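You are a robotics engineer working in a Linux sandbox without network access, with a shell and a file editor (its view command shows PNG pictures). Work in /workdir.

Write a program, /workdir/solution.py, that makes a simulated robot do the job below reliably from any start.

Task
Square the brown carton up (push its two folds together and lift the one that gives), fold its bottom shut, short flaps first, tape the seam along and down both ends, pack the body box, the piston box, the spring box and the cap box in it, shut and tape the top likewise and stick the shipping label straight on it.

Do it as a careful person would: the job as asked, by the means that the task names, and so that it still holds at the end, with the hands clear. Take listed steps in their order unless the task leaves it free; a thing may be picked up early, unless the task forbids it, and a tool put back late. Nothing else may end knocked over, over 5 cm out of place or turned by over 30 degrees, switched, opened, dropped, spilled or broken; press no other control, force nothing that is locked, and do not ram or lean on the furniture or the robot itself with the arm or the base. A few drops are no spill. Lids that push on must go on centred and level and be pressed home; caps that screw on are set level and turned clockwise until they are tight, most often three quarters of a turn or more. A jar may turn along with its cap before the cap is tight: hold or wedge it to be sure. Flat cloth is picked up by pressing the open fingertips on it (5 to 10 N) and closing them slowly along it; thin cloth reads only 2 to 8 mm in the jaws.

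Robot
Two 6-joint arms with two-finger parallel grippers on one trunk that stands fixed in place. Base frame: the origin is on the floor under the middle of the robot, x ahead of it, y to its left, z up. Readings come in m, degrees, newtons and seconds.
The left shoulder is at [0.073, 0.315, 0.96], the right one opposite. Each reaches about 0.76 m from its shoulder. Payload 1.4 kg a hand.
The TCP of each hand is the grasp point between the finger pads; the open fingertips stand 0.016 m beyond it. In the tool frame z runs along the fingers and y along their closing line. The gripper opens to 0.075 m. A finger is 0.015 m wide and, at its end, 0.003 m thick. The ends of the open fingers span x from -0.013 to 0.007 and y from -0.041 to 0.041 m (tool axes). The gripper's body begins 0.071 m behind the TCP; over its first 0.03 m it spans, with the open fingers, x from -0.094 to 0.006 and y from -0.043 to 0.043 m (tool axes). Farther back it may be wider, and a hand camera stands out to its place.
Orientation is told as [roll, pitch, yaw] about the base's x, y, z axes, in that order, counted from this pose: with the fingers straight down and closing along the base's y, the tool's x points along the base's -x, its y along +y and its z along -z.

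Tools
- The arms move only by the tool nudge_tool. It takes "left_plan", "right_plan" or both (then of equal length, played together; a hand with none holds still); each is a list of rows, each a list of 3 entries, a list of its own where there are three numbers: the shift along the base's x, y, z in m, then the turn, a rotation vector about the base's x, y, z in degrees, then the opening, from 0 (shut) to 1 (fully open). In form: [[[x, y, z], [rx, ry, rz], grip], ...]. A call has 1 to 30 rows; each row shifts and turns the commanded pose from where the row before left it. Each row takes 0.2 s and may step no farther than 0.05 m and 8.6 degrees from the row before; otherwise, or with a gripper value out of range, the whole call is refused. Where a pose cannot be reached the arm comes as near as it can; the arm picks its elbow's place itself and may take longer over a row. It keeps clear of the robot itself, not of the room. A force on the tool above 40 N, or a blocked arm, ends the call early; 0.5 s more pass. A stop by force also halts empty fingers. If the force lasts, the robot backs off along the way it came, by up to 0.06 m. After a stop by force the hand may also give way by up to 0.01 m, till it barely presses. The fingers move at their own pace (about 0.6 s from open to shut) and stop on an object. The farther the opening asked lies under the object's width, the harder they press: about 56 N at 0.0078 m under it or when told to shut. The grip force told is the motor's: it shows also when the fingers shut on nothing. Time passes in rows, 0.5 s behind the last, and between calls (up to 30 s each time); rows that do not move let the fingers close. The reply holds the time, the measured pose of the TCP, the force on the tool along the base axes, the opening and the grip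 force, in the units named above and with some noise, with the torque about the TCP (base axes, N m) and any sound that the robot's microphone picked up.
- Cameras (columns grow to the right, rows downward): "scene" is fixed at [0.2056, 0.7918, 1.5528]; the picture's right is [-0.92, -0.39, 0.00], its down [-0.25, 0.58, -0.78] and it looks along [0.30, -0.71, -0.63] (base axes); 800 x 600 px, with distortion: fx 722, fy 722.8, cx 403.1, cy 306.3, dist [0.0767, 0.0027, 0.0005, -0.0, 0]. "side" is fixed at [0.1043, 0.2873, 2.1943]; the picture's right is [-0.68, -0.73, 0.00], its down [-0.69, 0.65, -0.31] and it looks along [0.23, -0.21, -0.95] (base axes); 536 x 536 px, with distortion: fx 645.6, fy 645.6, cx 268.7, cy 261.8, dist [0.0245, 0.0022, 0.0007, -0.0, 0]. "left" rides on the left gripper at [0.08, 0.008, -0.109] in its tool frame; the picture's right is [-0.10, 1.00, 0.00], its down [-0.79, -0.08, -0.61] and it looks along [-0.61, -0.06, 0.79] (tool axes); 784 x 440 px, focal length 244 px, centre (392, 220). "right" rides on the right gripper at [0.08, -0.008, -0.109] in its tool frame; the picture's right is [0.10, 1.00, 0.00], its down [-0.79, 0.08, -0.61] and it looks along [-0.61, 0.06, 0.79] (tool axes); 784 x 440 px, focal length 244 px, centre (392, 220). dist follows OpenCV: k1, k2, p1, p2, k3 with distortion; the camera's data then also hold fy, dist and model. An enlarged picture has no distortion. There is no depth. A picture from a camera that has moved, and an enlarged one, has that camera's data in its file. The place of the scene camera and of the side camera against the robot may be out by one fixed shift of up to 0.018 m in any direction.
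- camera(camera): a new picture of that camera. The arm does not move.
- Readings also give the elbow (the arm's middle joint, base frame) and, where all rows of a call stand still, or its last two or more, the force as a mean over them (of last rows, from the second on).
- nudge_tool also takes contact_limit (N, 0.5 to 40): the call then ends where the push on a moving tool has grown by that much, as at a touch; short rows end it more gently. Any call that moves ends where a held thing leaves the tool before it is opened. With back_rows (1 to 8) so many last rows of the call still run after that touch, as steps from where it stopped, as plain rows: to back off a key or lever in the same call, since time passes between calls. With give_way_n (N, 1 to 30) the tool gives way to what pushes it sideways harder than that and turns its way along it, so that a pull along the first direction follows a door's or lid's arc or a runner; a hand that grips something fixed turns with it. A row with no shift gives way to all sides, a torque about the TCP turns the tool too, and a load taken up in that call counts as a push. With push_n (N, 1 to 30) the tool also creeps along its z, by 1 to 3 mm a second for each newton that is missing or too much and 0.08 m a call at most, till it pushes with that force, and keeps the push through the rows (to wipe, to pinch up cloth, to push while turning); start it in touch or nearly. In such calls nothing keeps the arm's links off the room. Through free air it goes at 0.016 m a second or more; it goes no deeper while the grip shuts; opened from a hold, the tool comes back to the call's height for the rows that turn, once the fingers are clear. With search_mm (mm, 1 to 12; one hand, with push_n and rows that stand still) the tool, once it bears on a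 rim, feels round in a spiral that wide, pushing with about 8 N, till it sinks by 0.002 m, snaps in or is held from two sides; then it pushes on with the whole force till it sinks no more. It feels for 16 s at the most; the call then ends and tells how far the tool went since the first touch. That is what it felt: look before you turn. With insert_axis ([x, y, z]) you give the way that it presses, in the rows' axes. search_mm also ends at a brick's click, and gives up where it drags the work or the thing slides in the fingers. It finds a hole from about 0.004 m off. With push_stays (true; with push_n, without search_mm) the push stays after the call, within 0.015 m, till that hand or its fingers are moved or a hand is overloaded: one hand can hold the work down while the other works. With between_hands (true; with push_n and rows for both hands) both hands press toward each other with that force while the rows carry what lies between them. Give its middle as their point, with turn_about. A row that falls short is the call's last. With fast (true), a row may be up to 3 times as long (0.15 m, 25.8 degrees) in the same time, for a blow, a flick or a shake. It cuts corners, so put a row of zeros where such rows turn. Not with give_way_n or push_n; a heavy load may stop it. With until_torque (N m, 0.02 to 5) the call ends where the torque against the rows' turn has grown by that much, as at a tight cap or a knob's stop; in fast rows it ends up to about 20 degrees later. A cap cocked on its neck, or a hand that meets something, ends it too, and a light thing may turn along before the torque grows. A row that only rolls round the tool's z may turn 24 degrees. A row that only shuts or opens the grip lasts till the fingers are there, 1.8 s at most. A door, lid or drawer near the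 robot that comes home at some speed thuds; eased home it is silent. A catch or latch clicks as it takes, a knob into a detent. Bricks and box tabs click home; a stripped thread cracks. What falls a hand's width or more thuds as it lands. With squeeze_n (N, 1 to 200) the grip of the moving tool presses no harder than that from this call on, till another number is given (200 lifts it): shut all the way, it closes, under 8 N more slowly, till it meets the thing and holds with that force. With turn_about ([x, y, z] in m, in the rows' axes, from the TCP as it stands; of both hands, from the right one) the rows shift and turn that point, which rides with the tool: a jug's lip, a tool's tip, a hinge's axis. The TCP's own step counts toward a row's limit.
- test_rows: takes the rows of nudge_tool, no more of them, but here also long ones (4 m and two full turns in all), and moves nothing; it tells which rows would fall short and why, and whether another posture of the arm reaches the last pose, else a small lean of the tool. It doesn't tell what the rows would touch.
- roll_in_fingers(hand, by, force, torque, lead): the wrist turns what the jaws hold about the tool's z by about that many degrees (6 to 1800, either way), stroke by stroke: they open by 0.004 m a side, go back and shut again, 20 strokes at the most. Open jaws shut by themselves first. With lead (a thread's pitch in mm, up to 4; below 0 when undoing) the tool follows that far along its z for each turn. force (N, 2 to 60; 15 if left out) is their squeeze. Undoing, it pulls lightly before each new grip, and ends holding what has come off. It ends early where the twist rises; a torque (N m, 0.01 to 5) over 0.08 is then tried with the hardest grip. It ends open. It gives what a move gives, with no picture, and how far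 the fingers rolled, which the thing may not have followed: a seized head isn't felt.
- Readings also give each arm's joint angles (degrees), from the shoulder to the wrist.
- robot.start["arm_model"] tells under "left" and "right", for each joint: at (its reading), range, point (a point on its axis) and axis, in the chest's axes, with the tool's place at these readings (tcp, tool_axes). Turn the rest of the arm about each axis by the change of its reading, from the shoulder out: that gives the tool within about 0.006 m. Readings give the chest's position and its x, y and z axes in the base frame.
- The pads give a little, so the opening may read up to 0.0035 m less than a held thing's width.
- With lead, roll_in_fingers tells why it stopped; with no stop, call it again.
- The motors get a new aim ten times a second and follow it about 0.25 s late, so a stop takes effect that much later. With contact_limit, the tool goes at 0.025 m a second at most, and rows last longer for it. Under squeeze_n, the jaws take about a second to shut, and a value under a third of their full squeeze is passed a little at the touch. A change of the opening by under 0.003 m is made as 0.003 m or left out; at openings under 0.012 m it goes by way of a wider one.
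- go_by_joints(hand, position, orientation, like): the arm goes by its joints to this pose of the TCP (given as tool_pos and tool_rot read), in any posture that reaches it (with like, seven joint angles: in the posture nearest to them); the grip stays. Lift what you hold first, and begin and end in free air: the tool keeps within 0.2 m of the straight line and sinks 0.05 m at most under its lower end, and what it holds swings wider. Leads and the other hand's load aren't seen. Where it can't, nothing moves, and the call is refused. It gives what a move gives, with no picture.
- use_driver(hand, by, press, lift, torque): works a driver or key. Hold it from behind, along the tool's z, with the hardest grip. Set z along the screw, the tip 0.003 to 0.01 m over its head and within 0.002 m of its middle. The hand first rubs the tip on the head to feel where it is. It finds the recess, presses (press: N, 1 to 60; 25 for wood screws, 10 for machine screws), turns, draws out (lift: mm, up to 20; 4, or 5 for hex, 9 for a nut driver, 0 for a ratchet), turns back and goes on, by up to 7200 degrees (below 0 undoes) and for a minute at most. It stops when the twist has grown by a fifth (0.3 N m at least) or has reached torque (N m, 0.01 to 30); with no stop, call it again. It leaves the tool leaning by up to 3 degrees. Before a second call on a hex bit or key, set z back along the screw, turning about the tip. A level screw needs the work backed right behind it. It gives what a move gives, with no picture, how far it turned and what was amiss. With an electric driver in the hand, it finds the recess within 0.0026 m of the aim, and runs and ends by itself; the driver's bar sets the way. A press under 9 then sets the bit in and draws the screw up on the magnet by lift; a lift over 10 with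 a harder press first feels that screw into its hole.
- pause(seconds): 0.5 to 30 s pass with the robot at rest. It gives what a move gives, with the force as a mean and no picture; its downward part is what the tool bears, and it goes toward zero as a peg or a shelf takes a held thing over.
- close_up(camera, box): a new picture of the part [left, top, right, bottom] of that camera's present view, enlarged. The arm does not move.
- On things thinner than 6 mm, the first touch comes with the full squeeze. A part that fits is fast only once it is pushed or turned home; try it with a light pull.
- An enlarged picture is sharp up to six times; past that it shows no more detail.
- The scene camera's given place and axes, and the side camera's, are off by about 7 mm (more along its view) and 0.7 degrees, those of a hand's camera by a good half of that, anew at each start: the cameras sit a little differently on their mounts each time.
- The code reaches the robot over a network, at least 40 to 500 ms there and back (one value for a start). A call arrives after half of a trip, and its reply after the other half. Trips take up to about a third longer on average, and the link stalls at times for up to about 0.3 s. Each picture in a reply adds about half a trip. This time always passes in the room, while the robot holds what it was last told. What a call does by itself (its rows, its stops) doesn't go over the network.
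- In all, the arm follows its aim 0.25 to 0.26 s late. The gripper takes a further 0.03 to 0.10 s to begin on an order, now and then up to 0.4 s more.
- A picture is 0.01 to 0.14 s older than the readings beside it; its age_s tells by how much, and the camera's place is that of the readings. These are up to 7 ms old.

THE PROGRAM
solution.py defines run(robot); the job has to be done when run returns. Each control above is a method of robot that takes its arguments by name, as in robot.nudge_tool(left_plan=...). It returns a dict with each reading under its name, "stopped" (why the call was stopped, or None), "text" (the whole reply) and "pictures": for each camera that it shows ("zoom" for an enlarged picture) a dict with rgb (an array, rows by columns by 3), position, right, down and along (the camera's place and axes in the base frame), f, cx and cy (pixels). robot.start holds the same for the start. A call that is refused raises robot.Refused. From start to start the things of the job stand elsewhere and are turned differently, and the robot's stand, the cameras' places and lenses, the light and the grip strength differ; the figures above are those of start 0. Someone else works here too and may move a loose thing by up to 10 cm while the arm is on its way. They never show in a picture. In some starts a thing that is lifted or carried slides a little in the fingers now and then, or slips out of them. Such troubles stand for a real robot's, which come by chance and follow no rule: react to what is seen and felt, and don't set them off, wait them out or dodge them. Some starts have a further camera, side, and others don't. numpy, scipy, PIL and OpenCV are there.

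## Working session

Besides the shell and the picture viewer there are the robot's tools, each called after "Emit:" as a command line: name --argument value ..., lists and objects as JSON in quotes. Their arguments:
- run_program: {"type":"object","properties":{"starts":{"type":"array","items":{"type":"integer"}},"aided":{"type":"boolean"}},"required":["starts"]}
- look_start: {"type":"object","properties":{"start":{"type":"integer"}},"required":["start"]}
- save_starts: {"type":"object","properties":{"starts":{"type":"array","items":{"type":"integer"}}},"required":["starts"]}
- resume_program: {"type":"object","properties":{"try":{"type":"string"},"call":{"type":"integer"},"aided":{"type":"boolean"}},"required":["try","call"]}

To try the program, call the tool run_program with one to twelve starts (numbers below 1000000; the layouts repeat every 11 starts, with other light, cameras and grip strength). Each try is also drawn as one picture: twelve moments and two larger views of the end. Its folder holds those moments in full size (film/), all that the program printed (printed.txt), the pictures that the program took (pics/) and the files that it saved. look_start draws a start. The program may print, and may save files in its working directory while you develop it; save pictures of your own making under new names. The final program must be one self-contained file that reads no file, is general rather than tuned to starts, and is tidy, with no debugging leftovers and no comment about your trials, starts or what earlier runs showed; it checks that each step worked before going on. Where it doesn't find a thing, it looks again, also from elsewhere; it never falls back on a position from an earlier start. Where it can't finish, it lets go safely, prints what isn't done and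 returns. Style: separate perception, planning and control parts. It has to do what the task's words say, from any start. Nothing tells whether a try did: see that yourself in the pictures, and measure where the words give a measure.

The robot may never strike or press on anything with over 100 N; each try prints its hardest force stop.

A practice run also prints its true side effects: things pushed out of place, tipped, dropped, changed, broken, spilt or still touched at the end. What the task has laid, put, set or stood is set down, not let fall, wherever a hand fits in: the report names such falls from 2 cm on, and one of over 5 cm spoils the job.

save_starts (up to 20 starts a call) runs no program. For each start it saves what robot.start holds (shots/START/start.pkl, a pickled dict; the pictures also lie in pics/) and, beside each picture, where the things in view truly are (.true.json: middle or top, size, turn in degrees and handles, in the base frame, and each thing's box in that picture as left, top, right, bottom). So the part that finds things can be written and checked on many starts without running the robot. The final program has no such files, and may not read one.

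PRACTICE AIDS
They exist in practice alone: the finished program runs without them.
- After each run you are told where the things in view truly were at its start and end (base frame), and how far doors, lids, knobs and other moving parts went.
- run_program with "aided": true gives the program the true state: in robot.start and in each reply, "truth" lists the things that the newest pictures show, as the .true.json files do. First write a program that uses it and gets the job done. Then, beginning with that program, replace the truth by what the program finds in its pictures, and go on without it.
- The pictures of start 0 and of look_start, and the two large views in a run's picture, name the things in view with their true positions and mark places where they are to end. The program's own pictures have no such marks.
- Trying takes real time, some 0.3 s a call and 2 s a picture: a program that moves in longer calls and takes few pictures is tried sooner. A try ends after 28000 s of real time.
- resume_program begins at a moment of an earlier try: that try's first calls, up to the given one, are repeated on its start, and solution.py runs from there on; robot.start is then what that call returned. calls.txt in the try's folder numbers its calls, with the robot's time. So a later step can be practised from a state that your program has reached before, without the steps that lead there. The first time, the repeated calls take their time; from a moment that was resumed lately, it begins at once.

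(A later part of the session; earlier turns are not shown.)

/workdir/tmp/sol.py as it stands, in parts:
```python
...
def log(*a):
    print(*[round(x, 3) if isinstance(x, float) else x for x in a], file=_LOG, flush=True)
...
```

```bash
cd /workdir && cat src/control.py; cat tools/t.sh
```

```text
# ---------------------------------------------------------------------------
# Control
# ---------------------------------------------------------------------------

JOINT_DRAG = np.array([0.22, 0.9, 0.45, 0.45, 0.58, 0.42])
NO_FORCE = np.zeros(3)
MAX_GIVE, HIDDEN_GIVE = 0.105, 0.0007


class Failed(Exception):
    """A step of the job did not work."""


class Arms:
    """Moves the two soft arms, aiming off so that they stand where wanted and push as wanted."""

    def __init__(self, robot):
        self.robot = robot
        self.reading = robot.start
        self.offset = {hand: np.zeros(9) for hand in SIDE}
        self.order = {hand: self._told(hand) for hand in SIDE}
        self.goal = {hand: (self.pose(hand), NO_FORCE) for hand in SIDE}
        self.drag = {hand: np.zeros(6) for hand in SIDE}
        self.trim = {hand: np.zeros(6) for hand in SIDE}
        self.grip = {hand: min(1.0, self.width(hand) / FULL_OPENING) for hand in SIDE}
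        self.point = {hand: FINGERTIP for hand in SIDE}
        self.load = {hand: None for hand in SIDE}
        self.held = {hand: None for hand in SIDE}
        self.astray = set()
        self.sounds = ''

    def _told(self, hand):
        return Pose(self.reading[hand + '_tool_pos'], from_rpy(self.reading[hand + '_tool_rot']))

    def joints(self, hand):
        return true_joints(hand, self._told(hand), self.offset[hand])

    def pose(self, hand):
        return forward(hand, self.joints(hand))

    def tip(self, hand):
        return self.pose(hand) * self.point[hand]

    def touch(self, hand):
        """Where the tip of a pushing hand is: the links give a little, which the readings do not show."""
        return self.tip(hand) - HIDDEN_GIVE * self.goal[hand][1]

    def width(self, hand):
        return self.reading[hand + '_width']

    def force(self, hand):
        return np.array(self.reading[hand + '_force'], float)

    def heard(self, sound):
        """Whether there was this sound since the last time of asking."""
        sounds, self.sounds = self.sounds, ''
        return sound in sounds

    def idle(self):
        """The hands that neither hold nor push anything."""
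        return [hand for hand in SIDE if not self.goal[hand][1].any() and self.held[hand] is None and self.load[hand] is None]

    def shape(self, hand):
        return hand_spheres(self.width(hand), self.held[hand])

    def spheres(self, hand):
        return arm_spheres(hand, self.joints(hand), self.shape(hand))

    def _aimed(self, hand, q, step, force):
        """The order under which the arm, arriving by this step, stands at q and pushes with this force."""
        self.drag[hand] = np.clip(self.drag[hand] + step / 0.15, -1, 1)
        slope = jacobian(hand, q, self.point[hand])[:3]
        torque = slope.T @ force
        torque *= MAX_GIVE / max(MAX_GIVE, np.linalg.norm(slope @ (torque / JOINT_STIFFNESS)))
        if self.load[hand] is not None:
            middle, weight = self.load[hand]
            torque = torque + jacobian(hand, q, middle)[2] * weight
        return told_pose(hand, q + np.degrees(torque / JOINT_STIFFNESS) + JOINT_DRAG * self.drag[hand] + self.trim[hand], self.offset[hand])

    def _play(self, ways, grips, hold, stride=0.049, **options):
        """Run lists of (joint angles, force), one for each moving hand. Gives the reason if they did not run to the end."""
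        orders = {hand: [] for hand in ways}
        for hand, way in ways.items():
            last = inverse(hand, self.goal[hand][0])[0]
            for q, force in way:
                orders[hand].append(self._aimed(hand, q, q - last, force))
                last = q
            self.goal[hand] = (forward(hand, last), way[-1][1])
            self.grip[hand] = grips.get(hand, self.grip[hand])
        plans = {hand: [] for hand in ways}
        for k in range(len(next(iter(orders.values())))):
            gaps = [self.order[hand].gap(orders[hand][k]) for hand in ways]
            n = max(1, *(math.ceil(max(distance, angle / 172) / stride) for distance, angle in gaps))
            for hand in ways:
                a, b = self.order[hand], orders[hand][k]
                row = [((b.p - a.p) / n).tolist(), (rotvec(b.R @ a.R.T) / n).tolist(), float(self.grip[hand])]
                plans[hand] += [row] * n
                self.order[hand] = b
        for hand in ways:
            plans[hand] += [[[0.0] * 3, [0.0] * 3, float(self.grip[hand])]] * hold
        for k in range(0, len(next(iter(plans.values()))), 30):
            self.reading = self.robot.nudge_tool(**{hand + '_plan': plans[hand][k:k + 30] for hand in ways}, **options)
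            self.sounds += ''.join(line for line in self.reading['text'].splitlines() if line.startswith('heard'))
            short = 'out of reach' in self.reading['text']
            if self.reading['stopped'] or short:
                for hand in ways:
                    self.order[hand], self.goal[hand] = self._told(hand), (self.pose(hand), NO_FORCE)
                self.astray |= set(ways) if short else set()
                trace(self, ways)  #DEV
                return self.reading['stopped'] or 'out of reach'
        trace(self, ways)  #DEV

    def move(self, left=None, right=None, grips=None, step=0.03, turn=6.0, hold=1, **options):
        """Go in straight lines through poses, or (pose, force) pairs; two hands keep in step."""
        grips = grips or {}
        keys = {hand: [key if isinstance(key, tuple) else (key, NO_FORCE) for key in (way if isinstance(way, list) else [way])]
                for hand, way in (('left', left), ('right', right)) if way is not None}
        count = max([len(way) for way in keys.values()] + [1])
        for hand in grips:
            keys.setdefault(hand, [self.goal[hand]])
        keys = {hand: [self.goal[hand]] + way + way[-1:] * (count - len(way)) for hand, way in keys.items()}
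        ways = {hand: [] for hand in keys}
        for k in range(count):
            legs = {hand: way[k:k + 2] for hand, way in keys.items()}
            n = max(1, *(math.ceil(max(*(np.array(a.gap(b)) / (step, turn)), np.linalg.norm(g - f) / 2.5) - 1e-6)
                         for (a, f), (b, g) in legs.values()))
            for hand, ((a, f), (b, g)) in legs.items():
                ways[hand] += [(inverse(hand, a.toward(b, s))[0], f + s * (g - f)) for s in np.arange(1, n + 1) / n]
        self._follow(ways, grips, hold, **options)

    def _follow(self, ways, grips, hold, **options):
        """Run these ways. After a harmless stop, go on once more, slowly, from where the arms have got to."""
        stop = self._play(ways, grips, hold, **options)
        if stop and 'force' not in stop and not ('held thing' in stop and any(self.load.values())):
            reached = np.argmin(sum(np.abs([q - self.joints(hand) for q, _ in way]).max(axis=1) for hand, way in ways.items()))
            stop = self._play({hand: way[reached:] for hand, way in ways.items()}, grips, hold, **{**options, 'stride': 0.012})
        if stop and stop != 'out of reach':
            raise Failed('an arm was stopped')

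    def steer(self, keys, extra, spare):
        """Go to each hand's (pose, expected force), pushing with `extra` besides, and correct that by the miss, up to `spare`."""
        self.move(**{hand: (pose, force + extra.get(hand, NO_FORCE)) for hand, (pose, force) in keys.items()}, hold=0)
        for hand, (pose, _) in keys.items():
            slope = jacobian(hand, self.joints(hand), self.point[hand])[:3]
            give = slope / JOINT_STIFFNESS @ slope.T + 0.001 * np.eye(3)
            force = extra.get(hand, NO_FORCE) + 0.7 * np.linalg.solve(give, pose * self.point[hand] - self.tip(hand))
            extra[hand] = force * spare / max(spare, np.linalg.norm(force))

    def push(self, hold=1, **forces):
        """Push with these forces from where the hands stand."""
        self.move(**{hand: (self.pose(hand), force) for hand, force in forces.items()}, hold=hold)

    def feel_down(self, *hands, reach=0.024, drift=NO_FORCE):
        """Lower hands in small steps till each meets something. Gives the heights at which they stand then."""
        free, going = {hand: self.force(hand)[2] for hand in hands}, list(hands)
        for _ in range(round(reach / 0.002)):
            self.move(**{hand: self.goal[hand][0].shifted(0.002 * (drift - Z)) for hand in going}, step=0.001, hold=0)
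            going = [hand for hand in going if self.force(hand)[2] < max(free[hand], 0) + 4 and self.pose(hand).p[2] < self.goal[hand][0].p[2] + 0.007]
            if DRY: going = [hand for hand in going if self.tip(hand)[2] > TABLE_Z + 0.001]  #DEV
            if not going:
                return [self.tip(hand)[2] for hand in hands]
        raise Failed('a hand met nothing')

    def settle(self, *hands, within=0.0015):
        """Correct the aim of hands in free air till they stand where they were sent."""
        for _ in range(3):
            errors = {hand: inverse(hand, self.goal[hand][0])[0] - self.joints(hand) for hand in hands
                      if np.linalg.norm(self.goal[hand][0] * self.point[hand] - self.tip(hand)) > within}
            if not errors:
                return
            for hand, error in errors.items():
                onward = error * self.drag[hand] > 0.05
                self.trim[hand] = np.clip(self.trim[hand] + np.where(onward, error, 0), -1.5, 1.5)
                self.drag[hand] = np.where(np.abs(error) > 0.1, np.sign(error), self.drag[hand])
            self.move(**{hand: self.goal[hand] for hand in errors}, hold=0, stride=0.012)

    def set_grip(self, hold=3, **grips):
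        self.move(grips=grips, hold=hold)

    def wait(self, seconds):
        self.reading = self.robot.pause(seconds=seconds)

    def travel(self, room, left=None, right=None, grips=None):
        """Go through free air to these poses, round the room's blocks and each other."""
        grips = grips or {}
        goals = {hand: pose for hand, pose in (('left', left), ('right', right)) if pose is not None}
        for hand in self.astray & set(goals):
            told = self._told(hand)
            self.reading = self.robot.go_by_joints(hand=hand, position=told.p.tolist(), orientation=to_rpy(told.R).tolist())
            self.order[hand] = told
            self.astray.discard(hand)
        for hand in goals:
            self.trim[hand] = np.zeros(6)
        shapes = {hand: hand_spheres(max(self.width(hand), FULL_OPENING * grips.get(hand, 0)), self.held[hand]) for hand in SIDE}
        options = []
        for turns in itertools.permutations(goals):
            spheres, ways, gap = {hand: self.spheres(hand) for hand in SIDE}, {}, 1.0
            for hand in turns:
                ways[hand], least = route(hand, self.pose(hand), goals[hand], room, shapes[hand], spheres[OTHER[hand]])
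                spheres[hand], gap = arm_spheres(hand, ways[hand][-1], shapes[hand]), min(gap, least)
            options.append((gap, ways))
            if gap > 0.012:
                break
        gap, ways = max(options, key=lambda option: option[0])
        if gap < 0.012: log('   !! route gap', round(gap, 3), list(ways))  #DEV
        ends = [arm_spheres(hand, ways[hand][-1], shapes[hand]) if hand in ways else self.spheres(hand) for hand in SIDE]
        if min(gap, clearance(*ends)) < -0.01:
            raise Failed('there is no free way for the arms')
        count = max(len(way) for way in ways.values())
        together = {hand: way + way[-1:] * (count - len(way)) for hand, way in ways.items()}
        legs = [{hand: way} for hand, way in ways.items()]
        if len(ways) == 2 and all(clearance(arm_spheres('left', a, shapes['left']), arm_spheres('right', b, shapes['right'])) > 0.05
                                  for a, b in zip(together['left'], together['right'])):
            legs = [together]
        shutting = {hand: grip for hand, grip in grips.items() if grip < self.grip[hand]}
        opening = {hand: grip for hand, grip in grips.items() if hand not in shutting}
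        for leg in legs:
            if self._play({hand: [(q, NO_FORCE) for q in way] for hand, way in leg.items()}, opening, 1):
                raise Failed('an arm was stopped on its way')
        if shutting:
            self.move(grips=shutting, hold=2)

    def picture(self, camera, box=None):
        reply = self.robot.camera(camera=camera) if box is None else self.robot.close_up(camera=camera, box=[int(v) for v in box])
        seen(self, reply)  #DEV
        return reply['pictures'][camera if box is None else 'zoom']
#!/bin/bash
# t.sh run start from to : log lines between calls
awk -v a=$3 -v b=${4:-99999} '{ if ($1 ~ /^[0-9]+$/) n=$1; if (n>=a && n<=b) print }' /workdir/runs/$1_start$2/log.txt | sed 's/  */ /g; s/from prior/pr/; s/checkpoint//; s/\[ /[/g; s/-0 /0 /g; s/0\.0 0\.0/0 0/g' | cut -c1-${CUT:-170}
```

```bash
cd /workdir && cat > tools/s.sh <<'EOF'
#!/bin/bash
# s.sh run [starts] : short summary of a run
r=$1; shift
for d in ${@:-$(ls -d /workdir/runs/${r}_start* | sed 's/.*start//')}; do echo "== $d (layout $((d % 11)))"; f=/workdir/runs/${r}_start$d/log.txt
 grep '== checkpoint' $f | awk '{printf "%s:%s ", $3, $5}'; echo
 grep -E '!! (RETRY|FAILED|STOP)' $f | sed 's/stopped in //; s/; the commanded.*//; s/  */ /g' | cut -c1-130 | head -${N:-14}
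done
EOF
chmod +x tools/s.sh; tools/s.sh 069
```

```text
== 33 (layout 0)
survey:56 gun:97 blank:114 square:156 up:177 short-1:212 turned-1:230 long-1:287 
 !! STOP 320 row 6 (right hand): the arm was blocked
!! RETRY 324 seal the tape is not cut
 !! STOP 325 row 7 (right hand): the arm was blocked
 !! STOP 326 row 8 (right hand): the arm was blocked
!! FAILED 326 an arm was stopped
== 34 (layout 1)
survey:57 gun:98 blank:115 blank:176 blank:241 blank:308 blank:371 blank:438 
!! RETRY 147 square_up the carton did not open
!! RETRY 212 square_up the carton did not open
!! RETRY 279 square_up the carton did not open
!! RETRY 342 square_up the carton did not open
!! RETRY 409 square_up the carton did not open
!! FAILED 474 the carton did not open
== 35 (layout 2)
survey:56 gun:97 blank:114 square:158 up:212 short-1:249 turned-1:268 long-1:324 bottom:374 over:395 placed:420 
!! RETRY 160 bring an arm was stopped on its way
!! RETRY 592 pack the spring box is not in the hand
!! RETRY 629 pack the spring box is not to be seen
!! RETRY 667 pack the spring box is not to be seen
!! FAILED 705 the spring box is not to be seen
== 36 (layout 3)
survey:56 gun:97 blank:114 square:165 up:185 short-1:222 turned-1:240 long-1:298 bottom:353 over:376 placed:395 packed:659 short1:696 turned1:717 creased:740 long1:793 top:848 
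!! RETRY 594 pack the box has slid in the fingers
 !! STOP 855 row 8 (right hand): the force on the tool passed its limit at 40 N (the readings are from after the ['stopped in row 
!! FAILED 855 an arm was stopped
== 37 (layout 4)
survey:57 gun:101 blank:132 blank:211 blank:289 square:334 up:372 short-1:411 turned-1:428 long-1:485 bottom:540 over:577 placed:594 
!! RETRY 170 square_up the carton did not open
!! RETRY 249 square_up the carton did not open
 !! STOP 521 row 3 (right hand): the arm was blocked
!! RETRY 541 <lambda> an arm was stopped on its way
!! RETRY 700 pack the spring box is not in the hand
!! RETRY 737 pack the spring box is not to be seen
!! RETRY 775 pack the spring box is not to be seen
!! FAILED 813 the spring box is not to be seen
== 38 (layout 5)
survey:56 gun:99 blank:116 square:161 up:200 short-1:238 turned-1:257 long-1:315 bottom:369 over:390 placed:412 packed:678 short1:714 turned1:735 creased:754 long1:810 top:865 
 !! STOP 553 row 5 (left hand): the held thing left the tool
!! RETRY 553 pack an arm was stopped
 !! STOP 872 row 7 (right hand): the force on the tool passed its limit at 40 N (the readings are from after the ['stopped in row 
!! FAILED 872 an arm was stopped
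== 39 (layout 6)
survey:58 gun:100 blank:117 square:160 
!! RETRY 161 bring an arm was stopped on its way
!! RETRY 179 bring an arm was stopped on its way
!! FAILED 196 an arm was stopped on its way
== 40 (layout 7)
survey:57 gun:100 blank:117 blank:182 blank:258 blank:333 blank:407 blank:482 
!! RETRY 153 square_up the carton did not open
!! RETRY 229 square_up the carton does not stay square
!! RETRY 304 square_up the carton does not stay square
!! RETRY 380 square_up the carton does not stay square
 !! STOP 453 row 11 (left hand): the force on the tool passed its limit at 40 N (the readings are from after the ['stopped in row 
!! RETRY 453 square_up an arm was stopped
!! FAILED 530 the carton does not stay square
== 41 (layout 8)
survey:57 gun:99 blank:128 square:175 up:212 short-1:251 turned-1:269 long-1:328 bottom:381 over:440 placed:459 
 !! STOP 362 row 4 (right hand): the arm was blocked
 !! STOP 364 row 3 (right hand): the arm was blocked
!! RETRY 405 <lambda> the carton did not tip over
!! RETRY 671 pack the spring box is not in the hand
!! RETRY 708 pack the spring box is not to be seen
!! RETRY 746 pack the spring box is not to be seen
!! FAILED 784 the spring box is not to be seen
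== 42 (layout 9)
survey:56 gun:97 blank:114 square:159 up:177 short-1:216 turned-1:235 long-1:292 bottom:340 over:362 placed:382 packed:633 short1:674 turned1:692 creased:715 long1:770 top:821 
 !! STOP 833 row 2 (right hand): the force on the tool passed its limit at 40 N (the readings are from after the ['stopped in row 
!! FAILED 833 an arm was stopped
== 43 (layout 10)
survey:57 gun:101 blank:131 square:174 up:196 short-1:234 turned-1:251 long-1:309 bottom:362 over:385 placed:406 packed:650 short1:688 turned1:708 creased:731 long1:787 top:843 label:886 home:928 rest:929 
```

```bash
cd /workdir && grep -h ' held ' runs/069_start*/log.txt | awk '{printf "%s:%s %s %s| ", $2,$3,$5,$7}' | fold -w 220; echo; grep -h creased runs/069_start*/log.txt | tr '\n' ' '
```

```text
438:piston 0.963 0| 445:piston 0.84 15| 447:piston 0.859 16| 475:body 0.961 0| 484:body 0.847 1| 486:body 0.857 8| 516:cap 0.946 1| 518:cap 0.853 1| 539:cap 0.973 0| 547:cap 0.771 22| 549:cap 0.827 15| 575:spring 0.993 0
| 577:spring 0.971 1| 413:piston 0.932 1| 415:piston 0.88 1| 435:piston 0.962 0| 442:piston 0.757 16| 444:piston 0.74 16| 474:body 0.966 0| 482:body 0.791 4| 484:body 0.811 8| 511:cap 0.934 1| 513:cap 0.798 1| 533:cap 0.
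963 1| 541:cap 0.903 20| 543:cap 0.925 14| 570:spring 0.918 0| 572:spring 0.776 1| 594:spring 0.482 27| 602:spring 0.49 27| 637:spring 0.942 1| 645:spring 0.925 20| 647:spring 0.94 9| 610:body 0.964 1| 616:body 0.853 14|
 618:body 0.858 16| 645:piston 0.958 1| 654:piston 0.828 4| 656:piston 0.838 9| 681:spring 0.929 0| 683:spring 0.878 1| 429:piston 0.951 0| 431:piston 0.768 2| 452:piston 0.945 0| 459:piston 0.72 16| 461:piston 0.715 17|
 489:body 0.896 1| 491:body 0.773 1| 513:body 0.968 0| 521:body 0.937 2| 523:body 0.97 9| STOP:553 in 5| 583:cap 0.964 0| 585:cap 0.783 1| 605:cap 0.93 0| 611:cap 0.914 21| 613:cap 0.885 16| 638:spring 0.894 1| 640:sprin
g 0.811 1| 659:spring 0.919 0| 665:spring 0.888 20| 667:spring 0.907 7| 475:piston 0.946 0| 477:piston 0.844 1| 496:piston 0.961 0| 505:piston 0.861 16| 507:piston 0.906 16| 532:body 0.947 0| 534:body 0.803 1| 554:body 0
.894 3| 560:body 0.927 3| 562:body 0.934 11| 587:cap 0.953 0| 589:cap 0.878 1| 608:cap 0.968 0| 618:cap 0.738 18| 620:cap 0.749 17| 648:spring 0.965 1| 650:spring 0.8 1| 398:body 0.848 6| 400:body 0.72 5| 418:body 0.954 
1| 428:body 0.777 17| 430:body 0.739 6| 461:piston 0.944 1| 463:piston 0.714 2| 483:piston 0.936 0| 490:piston 0.837 19| 492:piston 0.776 16| 520:spring 0.944 1| 522:spring 0.886 2| 547:spring 0.973 0| 556:spring 0.846 5
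| 558:spring 0.871 9| 584:cap 0.957 0| 586:cap 0.864 1| 608:cap 0.96 0| 617:cap 0.891 15| 619:cap 0.918 15| 422:piston 0.962 0| 424:piston 0.746 1| 445:piston 0.946 1| 452:piston 0.736 18| 454:piston 0.762 17| 483:body 0
.936 0| 485:body 0.818 2| 505:body 0.97 1| 513:body 0.647 3| 515:body 0.743 8| 543:cap 0.924 1| 545:cap 0.848 1| 568:cap 0.944 1| 574:cap 0.918 17| 576:cap 0.881 15| 601:spring 0.976 0| 603:spring 0.803 1| 625:spring 0.9
58 0| 634:spring 0.931 23| 636:spring 0.949 7| 
   creased 47    creased 52    creased 52 == checkpoint creased call 740    creased 46    creased 52    creased 52 == checkpoint creased call 754    creased 46    creased 51    creased 51 == checkpoint creased call 715    creased 44    creased 49    creased 54 == checkpoint creased call 731 
```

```bash
cd /workdir && grep -n 'squeeze_n' old/v66/*.py old/v68/*.py | cut -c1-220; for s in 35 37 41; do tools/t.sh 069 $s $([ $s = 35 ] && echo "570 593" || ([ $s = 37 ] && echo "676 701" || echo "645 672")) | grep -v 'plan\|body' ; echo; done; cat src/dev.py | head -80
```

```text
old/v66/steps.py:344:        arms.move(grips={'left': 0}, hold=5, squeeze_n=40)
old/v66/steps.py:357:        arms.move(grips={'left': opening / FULL_OPENING}, hold=2, squeeze_n=200)
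old/v68/steps.py:421:        arms.move(grips={'left': 0}, hold=5, squeeze_n=40)
old/v68/steps.py:434:        arms.move(grips={'left': opening / FULL_OPENING}, hold=2, squeeze_n=200)
570 move t902 L 443 386 777 e 0 -2 -1/0 0 0 F 0 0 0 w68
571 move t904 L 443 389 777 e 0 0 -1/0 0 0 F 1 0 0 w68
572 move t905 L 443 389 778 e 0 1 -0/0 0 0 F 1 0 1 w40
 ! 572 ['heard: crack']
574 move t907 L 444 391 834 e 1 2 1/0 0 0 F 0 0 -3 w40
 held 575 spring box 0.993 448 0
576 move t909 L 362 336 836 e 3 0 3/0 -1 0 F 1 1 -1 w40
 held 577 spring box 0.971 448 1
578 move t911 L 360 336 785 e 1 0 -1/0 0 0 F 0 0 0 w40
579 move t912 L 358 336 777 e -2 -1 0/0 0 0 F -1 1 6 w40
580 move t914 L 357 335 776 e -2 -1 -1/0 1 0 F 0 0 1 w68
581 move t915 L 359 335 826 e -1 -2 -2/0 0 0 F -1 -1 -1 w68
 see 585 spring box 0.58/0.60/0.58/0.58 (siscleri) at [0.358 0.335 0.762] h52 pr [-2. -1.] 2.4 tilt 0 ERR 0.5 0.9 0.0 | 0 0 3.0
586 <lambda> t920 L 381 318 827 e 0 0 -1/0 0 0 F -2 0 -1 w68
 see 590 spring box 0.66 (siscleri) at [0.357 0.333 0.762] h51 pr [-2. -3.] 1.8 tilt 0 ERR -1.2 -1.7 0.0 | 0 0 1.2
591 move t922 L 378 313 777 e 0 -2 -1/0 0 0 F 0 0 1 w68
592 move t923 L 378 313 777 e 0 -1 -1/0 0 0 F 1 1 2 w39
!! RETRY 592 pack the spring box is not in the hand
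593 move t924 L 379 313 777 e 0 0 0/0 0 0 F 1 0 0 w39 | R 297 -359 1032 e -1 0 1/0 0 0 F 0 0 0 w42

677 move t1333 L 490 337 778 e -1 -1 -0/0 0 0 F 0 0 1 w68
678 move t1335 L 490 338 777 e -2 0 -1/0 0 0 F 0 0 2 w40
 ! 678 ['heard: crack']
680 move t1338 L 492 338 833 e 0 0 -0/0 0 -1 F 0 0 -1 w40
 held 681 spring box 0.929 434 0
682 move t1342 L 383 304 833 e 0 1 0/0 0 0 F 0 1 0 w40
 held 683 spring box 0.878 434 1
684 move t1344 L 382 303 786 e -1 0 -0/0 0 0 F -1 0 1 w40
685 move t1346 L 380 303 778 e -3 0 1/0 0 0 F 0 0 4 w40
686 move t1349 L 380 304 778 e -3 1 1/0 0 0 F 1 0 0 w68
687 move t1350 L 382 304 828 e -2 1 -0/0 0 0 F 1 0 0 w68
 see 691 spring box 0.58/0.58/0.58/0.58 (siscleri) at [0.38 0.304 0.762] h162 pr [-3. 2.] 5.4 tilt 0 ERR -0.9 1.0 0.0 | 0 0 4.8 !!
692 <lambda> t1359 L 387 329 827 e -1 -2 -1/0 0 0 F -1 -1 0 w68
 see 696 spring box 0.59/0.58/0.59/0.58 (siscleri) at [0.379 0.304 0.762] h161 pr [-1. 0.] 0.3 tilt 0 ERR -1.7 1.0 0.0 | 0 0 4.5 !!
697 move t1365 L 387 329 777 e -1 -1 -1/0 0 0 F -1 -1 0 w68
698 move t1366 L 386 329 777 e -2 -1 -1/0 0 0 F 1 0 0 w68
699 move t1367 L 388 330 779 e -1 0 1/0 0 0 F -1 0 1 w68
700 move t1369 L 388 331 779 e 0 0 1/0 0 0 F 0 0 1 w39
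!! RETRY 700 pack the spring box is not in the hand
701 move t1370 L 388 331 779 e 0 0 -0/0 0 0 F 0 0 0 w39 | R 295 -358 1031 e -1 1 1/0 0 0 F 0 0 0 w42

645 move t1050 L 547 389 778 e -1 0 0/0 0 0 F 1 0 1 w41
 ! 645 ['heard: crack']
647 move t1052 L 549 389 834 e 1 0 1/0 0 0 F 1 0 0 w41
 held 648 spring box 0.965 425 1
649 move t1056 L 530 375 835 e 1 2 2/0 0 0 F -3 0 -1 w41
 held 650 spring box 0.8 425 1
651 move t1058 L 531 374 789 e 1 2 3/0 0 0 F 0 -1 0 w41
652 move t1059 L 528 374 783 e -2 1 -3/0 0 0 F 4 0 -1 w41
653 move t1060 L 528 372 783 e -2 -1 -3/0 0 0 F 2 0 -2 w41
654 move t1061 L 529 373 787 e 0 0 1/0 0 0 F -1 0 -1 w41
655 move t1062 L 532 373 779 e 2 0 2/0 -1 0 F 0 0 3 w41
656 move t1064 L 531 373 778 e 2 0 1/0 0 0 F 0 0 1 w68
657 move t1065 L 530 372 825 e 0 -1 -3/0 0 0 F 0 0 -1 w68
 see 661 spring box 0.58/0.58/0.58/0.58 (siscleri) at [0.532 0.373 0.762] h180 pr [3. 0.] 0.1 tilt 0 ERR -1.9 -0.2 0.0 | 0 0 -0.7
663 <lambda> t1076 L 533 346 831 e 0 1 3/0 0 0 F -1 0 0 w68
 see 667 spring box 0.69 (siscleri) at [0.532 0.374 0.762] h-179 pr [0. 1.] 1.2 tilt 0 ERR -1.8 1.0 0.0 | 0 0 0.4
668 move t1079 L 532 348 780 e -1 2 2/0 0 0 F 1 0 0 w68
669 move t1080 L 530 346 775 e -3 0 -3/0 1 0 F -2 0 0 w68
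670 move t1081 L 534 346 779 e 1 0 1/0 0 0 F 2 0 0 w68
671 move t1083 L 533 346 779 e 1 0 1/0 0 0 F 1 0 0 w40
!! RETRY 671 pack the spring box is not in the hand
672 move t1084 L 533 346 779 e 0 0 0/0 0 0 F 0 0 0 w40 | R 296 -359 1031 e -1 -1 1/0 0 0 F 1 -1 0 w41


# ---- development helpers ----
from PIL import Image
import pickle, time, sys, os
np.set_printoptions(precision=3, suppress=True, linewidth=170)
_LOG = open('log.txt', 'w')
T = {}; FRESH = {}; GAUGE = [None]
DRY = os.getcwd().endswith('dry')
_N = [0]
def log(*a):
    print(*[round(x, 3) if isinstance(x, float) else x for x in a], file=_LOG, flush=True)
def truth(r):
    for D in (T, FRESH): D.update({t['name'].replace('brown carton ', ''): t for t in r.get('truth') or []})
class Counted:
    def __init__(self, robot, n=0):
        self._r = robot; self.start = robot.start; self.Refused = robot.Refused; _N[0] = n; truth(robot.start)
    def __getattr__(self, name):
        def call(**kw):
            r = getattr(self._r, name)(**kw); _N[0] += 1; truth(r); return r
        return call
def angles():
    t = T
    if 'brown carton' in t:
        log('      ', ' '.join('%s=%.0f' % (''.join(w[0] for w in n.replace('back', 'k').split()[:2]), t[n]['now']) for n in sorted(t, key=lambda n: n.split()[1:2]) if 'now' in t[n] and (abs(t[n]['now']) > 1.5) and n not in ('back wall', 'right wall')), '|', *[t['brown carton'][k] for k in ('centre', 'yaw', 'tilt')])
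QUIET = [False]; WORLD = []
def trace(arms, ways):
    r = arms.reading
    f = lambda v, k=1: ' '.join('%.0f' % (k * x) for x in v)
    out = []
    for h, way in ways.items():
        P, W = arms.pose(h), forward(h, way[-1][0])
        out.append('%s %s e %s/%s F %s w%.0f' % (h[0].upper(), f(P.p, 1000), f(P.p - W.p, 1000), f(rotvec(P.R @ W.R.T)), f(r[h + '_force']), 1000 * r[h + '_width']))
        m = min(inverse(h, forward(h, q))[1] for q, _ in way)
        if m < 2: log('   !! margin', _N[0], h, round(m, 1), way[-1][0].round())
    if not QUIET[0]: log(_N[0], sys._getframe(3).f_code.co_name[:8], 't%.0f' % r['clock'], ' | '.join(out))
    extra = [l[:150] for l in r['text'].split('\n') if l and not l.startswith(('left_', 'right_', 'chest', 'clock', 'left joints', 'right joints', 'stops so far'))]
    if extra or r['stopped']:
        log('   !! STOP' if r['stopped'] else '   !', _N[0], (r['stopped'] or '')[:110], extra)
    n = len(next(iter(ways.values())))
    c = min(clearance(*[arm_spheres(h, ways[h][i][0] if h in ways else arms.joints(h), arms.shape(h)) for h in SIDE]) for i in range(n))
    if WORLD and WORLD[0].edge and sys._getframe(3).f_code.co_name not in ('steer', 'bend', 'push', 'lift_fold', 'pinch', 'carry_by_flap', 'fold_long_flaps', 'fold_short_flaps'):
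        room = WORLD[0].room()
        for h, way in ways.items():
            g = min(room.gap(arm_spheres(h, q, arms.shape(h))[7:FINGERS.start]) for q, _ in way[-1:] + way[::3])
            if g < 0: log('   !! body', _N[0], sys._getframe(3).f_code.co_name, h, round(g, 3))
    if c < 0.02: log('   !! arms', _N[0], round(c, 3))
def seen(arms, reply):
    pass
_CAMS = {}
def project(pic, pts):
    d = np.atleast_2d(pts) - pic['position']; z = d @ pic['along']
    return np.c_[pic['cx'] + pic['f'] * (d @ pic['right']) / z, pic['cy'] + pic['f'] * (d @ pic['down']) / z]
def keep(arms, pic, name):
    Image.fromarray(pic['rgb']).save(name + '.png')
    pickle.dump({'pic': {k: v for k, v in pic.items() if k != 'rgb'}, 'state': {k: v for k, v in arms.reading.items() if k not in ('pictures', 'truth')}, 'truth': dict(T)}, open(name + '.pkl', 'wb'))
def shot(arms, cam, name):
    pic = arms.picture(cam); keep(arms, pic, name); return pic
def zoom(arms, cam, point, radius, name):
    if cam not in _CAMS:
        _CAMS[cam] = (arms.robot.start.get('pictures') or {}).get(cam) or arms.picture(cam)
    pic = _CAMS[cam]
    u, v = project(pic, point)[0]
    s = radius * pic['f'] / np.linalg.norm(point - pic['position'])
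    H, W = pic['rgb'].shape[:2]
    sx, sy = min(s * W / H, W / 2), min(s, H / 2)
    u, v = np.clip(u, sx, W - sx), np.clip(v, sy, H - sy)
    keep(arms, arms.picture(cam, [u - sx, v - sy, u + sx, v + sy]), name)
def _pack(v):
    if isinstance(v, Pose): return ('Pose', v.p, v.R)
    if isinstance(v, dict): return {k: _pack(x) for k, x in v.items()}
    if isinstance(v, (tuple, list)): return type(v)(_pack(x) for x in v)
    if type(v).__module__ not in ('builtins', 'numpy') and hasattr(v, '__dict__'): return ('Obj', type(v).__name__, _pack({k: x for k, x in vars(v).items() if k not in ('arms', 'matches', 'frames') and (k != 'world' or type(v).__name__ == 'Packer')}))
    return v
def _unpack(v):
    if isinstance(v, tuple) and len(v) == 3 and isinstance(v[0], str) and v[0] == 'Pose': return Pose(v[1], v[2])
    if isinstance(v, tuple) and len(v) == 3 and isinstance(v[0], str) and v[0] == 'Obj':
        o = object.__new__(globals()[v[1]]); vars(o).update(_unpack(v[2])); return o
    if isinstance(v, dict): return {k: _unpack(x) for k, x in v.items()}
    if isinstance(v, (tuple, list)): return type(v)(_unpack(x) for x in v)
    return v
```

```bash
cd /workdir && grep -l crack runs/*/log.txt | tr '\n' ' '; echo; grep -h -B1 crack runs/069*/log.txt | cut -c1-100; grep -h -i 'broken' runs/*/*.txt 2>/dev/null | head -3; ls runs/069_start43 | head -30; for r in 049 050 052 055 063 064; do echo $r; grep -hE 'L [0-9]+ [0-9]+ 7[78][0-9] .* w(4[0-9]) *$' runs/${r}_start*/log.txt | awk '{printf "%s ", $NF}'; echo; done
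```

```text
runs/069_start35/log.txt runs/069_start36/log.txt runs/069_start37/log.txt runs/069_start38/log.txt runs/069_start41/log.txt runs/069_start42/log.txt runs/069_start43/log.txt 
572 move t905 L 443 389 778 e 0 1 -0/0 -0 0 F 1 -0 1 w40
   ! 572  ['heard: crack']
--
591 move t1050 L 476 393 779 e 4 1 1/0 -1 -0 F -0 -2 1 w42
   ! 591  ['heard: crack']
--
678 move t1335 L 490 338 777 e -2 -0 -1/-0 0 -0 F 0 0 2 w40
   ! 678  ['heard: crack']
--
635 move t1267 L 550 439 777 e 0 0 -1/-0 0 -0 F -1 -1 2 w42
   ! 635  ['heard: crack']
--
645 move t1050 L 547 389 778 e -1 0 0/0 0 -0 F 1 0 1 w41
   ! 645  ['heard: crack']
--
544 move t822 L 436 292 780 e 3 -0 2/0 -1 0 F 1 0 -0 w43
   ! 544  ['heard: crack']
--
480 move t801 L 448 490 778 e -0 -1 -0/-0 0 -0 F 0 0 1 w42
   ! 480  ['heard: crack']
--
565 move t907 L 449 392 776 e -1 2 -2/0 0 0 F 1 -0 0 w43
   ! 565  ['heard: crack']
--
622 move t975 L 502 391 775 e -1 -1 -3/0 0 0 F -2 -0 2 w43
   ! 622  ['heard: crack']
calls.txt
cp_blank.pkl
cp_bottom.pkl
cp_creased.pkl
cp_gun.pkl
cp_home.pkl
cp_label.pkl
cp_long-1.pkl
cp_long1.pkl
cp_over.pkl
cp_packed.pkl
cp_placed.pkl
cp_rest.pkl
cp_short-1.pkl
cp_short1.pkl
cp_square.pkl
cp_survey.pkl
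cp_top.pkl
cp_turned-1.pkl
cp_turned1.pkl
cp_up.pkl
film
film.png
log.txt
pics
printed.txt
see_0063.pkl
see_0068.pkl
see_0083.pkl
see_0089.pkl
049
w47 w47 w47 w47 w47 w47 w47 w47 w47 w47 w47 w47 w47 w47 w47 w47 w47 
050
w46 w46 w46 w46 w46 w46 w46 w47 w46 w46 w46 w46 w46 w45 w45 w45 w45 w45 
052

055

063

064
w46 w46 w46 w46 w47 w46 w46 w46 w46 w46 w46 w46 w46 w46 w47 w45 w45 w45 w45 w45 w45 
```

```bash
cd /workdir && grep -n -B2 -A95 '^def goods_grasp' src/plan.py | cut -c1-200; grep -n 'GOODS' src/model.py src/plan.py | head -20
```

```text
451-
452-
453:def goods_grasp(facing, along, lean):
454-    """The tool in a box's axes, across it: so far toward its camera's side and leaning so that the camera rises."""
455-    return Pose(R=rot(Z, 90 * facing)) * Pose((along, 0, GOODS_HALF[2] - 0.001), axes_zx(rot(Y, -lean) @ -Z, X))
456-
457-
458-def goods_ease(room, box, grasp):
459-    """How well the left hand can take or leave a box here."""
460-    shapes = {'left': hand_spheres(GOODS_WIDE)}
461-    return blend([ease(room, (box * grasp).shifted(lift * Z), shapes=shapes) for lift in (0, 0.05)]
462-                 + [room.gap(placed(box * grasp, shapes['left'])) / 0.008])
463-
464-
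465-def room_without(world, name):
466-    return Room([TABLE] + world.fixtures() + world.carton_boxes() + [Box(pose, GOODS_HALF) for other, pose in world.goods.items() if other != name])
467-
468-
469-class Packing:
470-    """The left hand sets a box down in one quarter of the carton. The hand is nearly as long as the carton,
471-    so it holds the box by one end and goes in leaning, with its camera toward that quarter's end."""
472-
473-    SHAPE, HOVER = hand_spheres(GOODS_NARROW), 0.01
474-    BOUNDS = [(-0.028, -0.005), (8, 25), (0.05, 0.055), (0.031, 0.038), (-14, 14), (-6, 6), (-6, 6), (-0.04, 0.04), (-0.04, 0.04)] + 3 * [(-20, 20)]
475-
476-    def __init__(self, world, quarter, along, lean, x, y, roll, pitch, yaw, *entry):
477-        self.hold, rim = (along, lean), rim_of(world.carton)[0]
478-        self.grasp, turn = goods_grasp(1, along, lean), rot(Z, yaw - 90 * quarter[0])
479-        axes = turn @ rot(Y, roll) @ rot(X, pitch)
480-        self.end = rim * Pose((quarter[0] * x, quarter[1] * y, CARD - DEPTH + self.HOVER + np.abs(axes[2]) @ GOODS_HALF), axes)
481-        self.rest = rim * Pose((quarter[0] * x, quarter[1] * y, CARD - DEPTH + GOODS_HALF[2]), turn)
482-        self.above = nudged(self.end, np.array((*entry[:2], DEPTH + FLAP + 0.004, *entry[2:])))
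483-        self.cost = 0.01 * math.hypot(roll, pitch) + 0.003 * np.linalg.norm(entry[2:])
484-
485-    def box(self, share):
486-        """The box on its way from over the carton (0) to its floor (1)."""
487-        pose = self.above.toward(self.end, min(1.0, 1.5 * share))
488-        return Pose((*pose.p[:2], np.interp(share, (0, 1), (self.above.p[2], self.end.p[2]))), pose.R)
489-
490-    @classmethod
491-    def plan(cls, world, name, quarter):
492-        sides = Room([Box(pose, GOODS_HALF) for other, pose in world.goods.items() if other != name]
493-                     + [Box(box.frame * Pose(-0.05 * Z), box.half + 0.05 * Z)
494-                        for key, box in carton_boxes(world.carton, 90, world.flaps).items() if key[1] != -1])
495-
496-        def score(*values):
497-            plan, marks = cls(world, quarter, *values), [1.0]
498-            for share in (0, 0.25, 0.45, 0.65, 0.85, 1):
499-                q, margin = inverse('left', plan.box(share) * plan.grasp)
500-                marks += [(margin - 4) / 12, sides.gap(arm_spheres('left', q, cls.SHAPE)[7:]) / 0.01, sides.gap(placed(plan.box(share), GOODS_SPHERES)) / 0.01]
501-            return blend(marks) - plan.cost
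502-
503-        values, mark = best(score, cls.BOUNDS, 24, 2, 0.1)
504-        log('   plan pack', name, quarter, values.round(3), mark)  #DEV
505-        return cls(world, quarter, *values), mark
506-
507-
508-def plan_goods_grasp(world, name, hold):
509-    """The way round in which a box is best taken with this hold, and how well that goes."""
510-    room = room_without(world, name)
511-    return max(((facing, goods_ease(room, world.goods[name], goods_grasp(facing, *hold))) for facing in (1, -1)), key=lambda option: option[1])
512-
513-
514-def plan_goods_turn(world, name, hold):
515-    """A place on the tray where a box can be taken with this hold, and the grasp that brings it there."""
516-    room, box = room_without(world, name), world.goods[name]
517-    others = Room([Box(pose, GOODS_HALF) for other, pose in world.goods.items() if other != name])
518-
519-    def place(x, y, turn):
520-        return Pose((*(world.tray * vec(x, y, 0))[:2], box.p[2]), rot(Z, turn) @ box.R)
521-
522-    def score(facing, x, y, turn, along, lean):
523-        goal, grasp = place(x, y, turn), goods_grasp(facing, along, lean)
524-        corners = Box(goal, GOODS_HALF).corners()
525-        marks = [goods_ease(room, pose, grasp) for pose in (box, goal)] + [max(goods_ease(room, goal, goods_grasp(way, *hold)) for way in (1, -1))]
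526-        marks += [(others.gap(placed(goal, GOODS_SPHERES)) - 0.008) / 0.01, *((TRAY_HALF - np.abs(world.tray.inv() * corners).max(axis=0))[:2] / 0.008)]
527-        return blend(marks + [1.0]) - 3 * abs(along)
528-
529-    facing = plan_goods_grasp(world, name, (0, -15))[0]
530-    values, mark = best(lambda *values: score(facing, *values), [(-0.06, 0.06), (-0.09, 0.09), (-95, 95), (-0.02, 0.025), (-35, 5)], 16, 2, 0.3)
531-    log('   plan goods turn', name, values.round(3), mark)  #DEV
532-    return place(*values[:3]), goods_grasp(facing, *values[3:])
533-
534-
535-SEAM_OPENING = 0.028
536-SEAM_HAND = hand_spheres(SEAM_OPENING)
537-
538-
539-class Folding:
540-    """Each hand pushes one of two opposite flaps in, so that the pushes cancel."""
541-
542-    def __init__(self, world, last):
543-        self.rim, self.last, self.along = rim_of(world.carton)[0], last, 0.0
544-        self.first = {hand: max(0.0, world.flaps.get(upper_flap(world.carton, self.way(hand)), 0.0) - 6) for hand in SIDE}
545-
546-    def way(self, hand):
547-        """The way from the rim's middle to this hand's flap."""
548-        return side_way(self.rim, self.AXIS, hand)
src/model.py:10:GOODS = {'body box': 'red', 'piston box': 'green', 'spring box': 'yellow', 'cap box': 'blue'}
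src/model.py:11:GOODS_HALF = vec(0.024, 0.044, 0.017)
src/model.py:59:LOOKS = {name: [(Box(Pose(), GOODS_HALF), colour), (Box(Pose(GOODS_HALF * Z), (0.02, 0.022, 0.0002)), 'white')] for name, colour in GOODS.items()}
src/model.py:64:HEIGHTS = {'carton': CARD / 2, 'tray': TRAY_HALF[2], 'label': 0.0755, 'gun': GUN_HEIGHT, **dict.fromkeys(GOODS, 0.005 + GOODS_HALF[2])}
src/model.py:85:        if name in GOODS:
src/model.py:114:        return self.fixtures() + [Box(pose, GOODS_HALF) for pose in self.goods.values()] + (gun_boxes(self.gun) if gun and self.gun else [])
src/plan.py:449:GOODS_WIDE, GOODS_NARROW = 0.068, 0.055
src/plan.py:450:GOODS_SPHERES = np.array([(x, y, 0, GOODS_HALF[2]) for x in (-0.007, 0.007) for y in (-0.027, 0, 0.027)])
src/plan.py:455:    return Pose(R=rot(Z, 90 * facing)) * Pose((along, 0, GOODS_HALF[2] - 0.001), axes_zx(rot(Y, -lean) @ -Z, X))
src/plan.py:460:    shapes = {'left': hand_spheres(GOODS_WIDE)}
src/plan.py:466:    return Room([TABLE] + world.fixtures() + world.carton_boxes() + [Box(pose, GOODS_HALF) for other, pose in world.goods.items() if other != name])
src/plan.py:473:    SHAPE, HOVER = hand_spheres(GOODS_NARROW), 0.01
src/plan.py:480:        self.end = rim * Pose((quarter[0] * x, quarter[1] * y, CARD - DEPTH + self.HOVER + np.abs(axes[2]) @ GOODS_HALF), axes)
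src/plan.py:481:        self.rest = rim * Pose((quarter[0] * x, quarter[1] * y, CARD - DEPTH + GOODS_HALF[2]), turn)
src/plan.py:492:        sides = Room([Box(pose, GOODS_HALF) for other, pose in world.goods.items() if other != name]
src/plan.py:500:                marks += [(margin - 4) / 12, sides.gap(arm_spheres('left', q, cls.SHAPE)[7:]) / 0.01, sides.gap(placed(plan.box(share), GOODS_SPHERES)) / 0.01]
src/plan.py:517:    others = Room([Box(pose, GOODS_HALF) for other, pose in world.goods.items() if other != name])
src/plan.py:524:        corners = Box(goal, GOODS_HALF).corners()
src/plan.py:526:        marks += [(others.gap(placed(goal, GOODS_SPHERES)) - 0.008) / 0.01, *((TRAY_HALF - np.abs(world.tray.inv() * corners).max(axis=0))[:2] / 0.008)]
```

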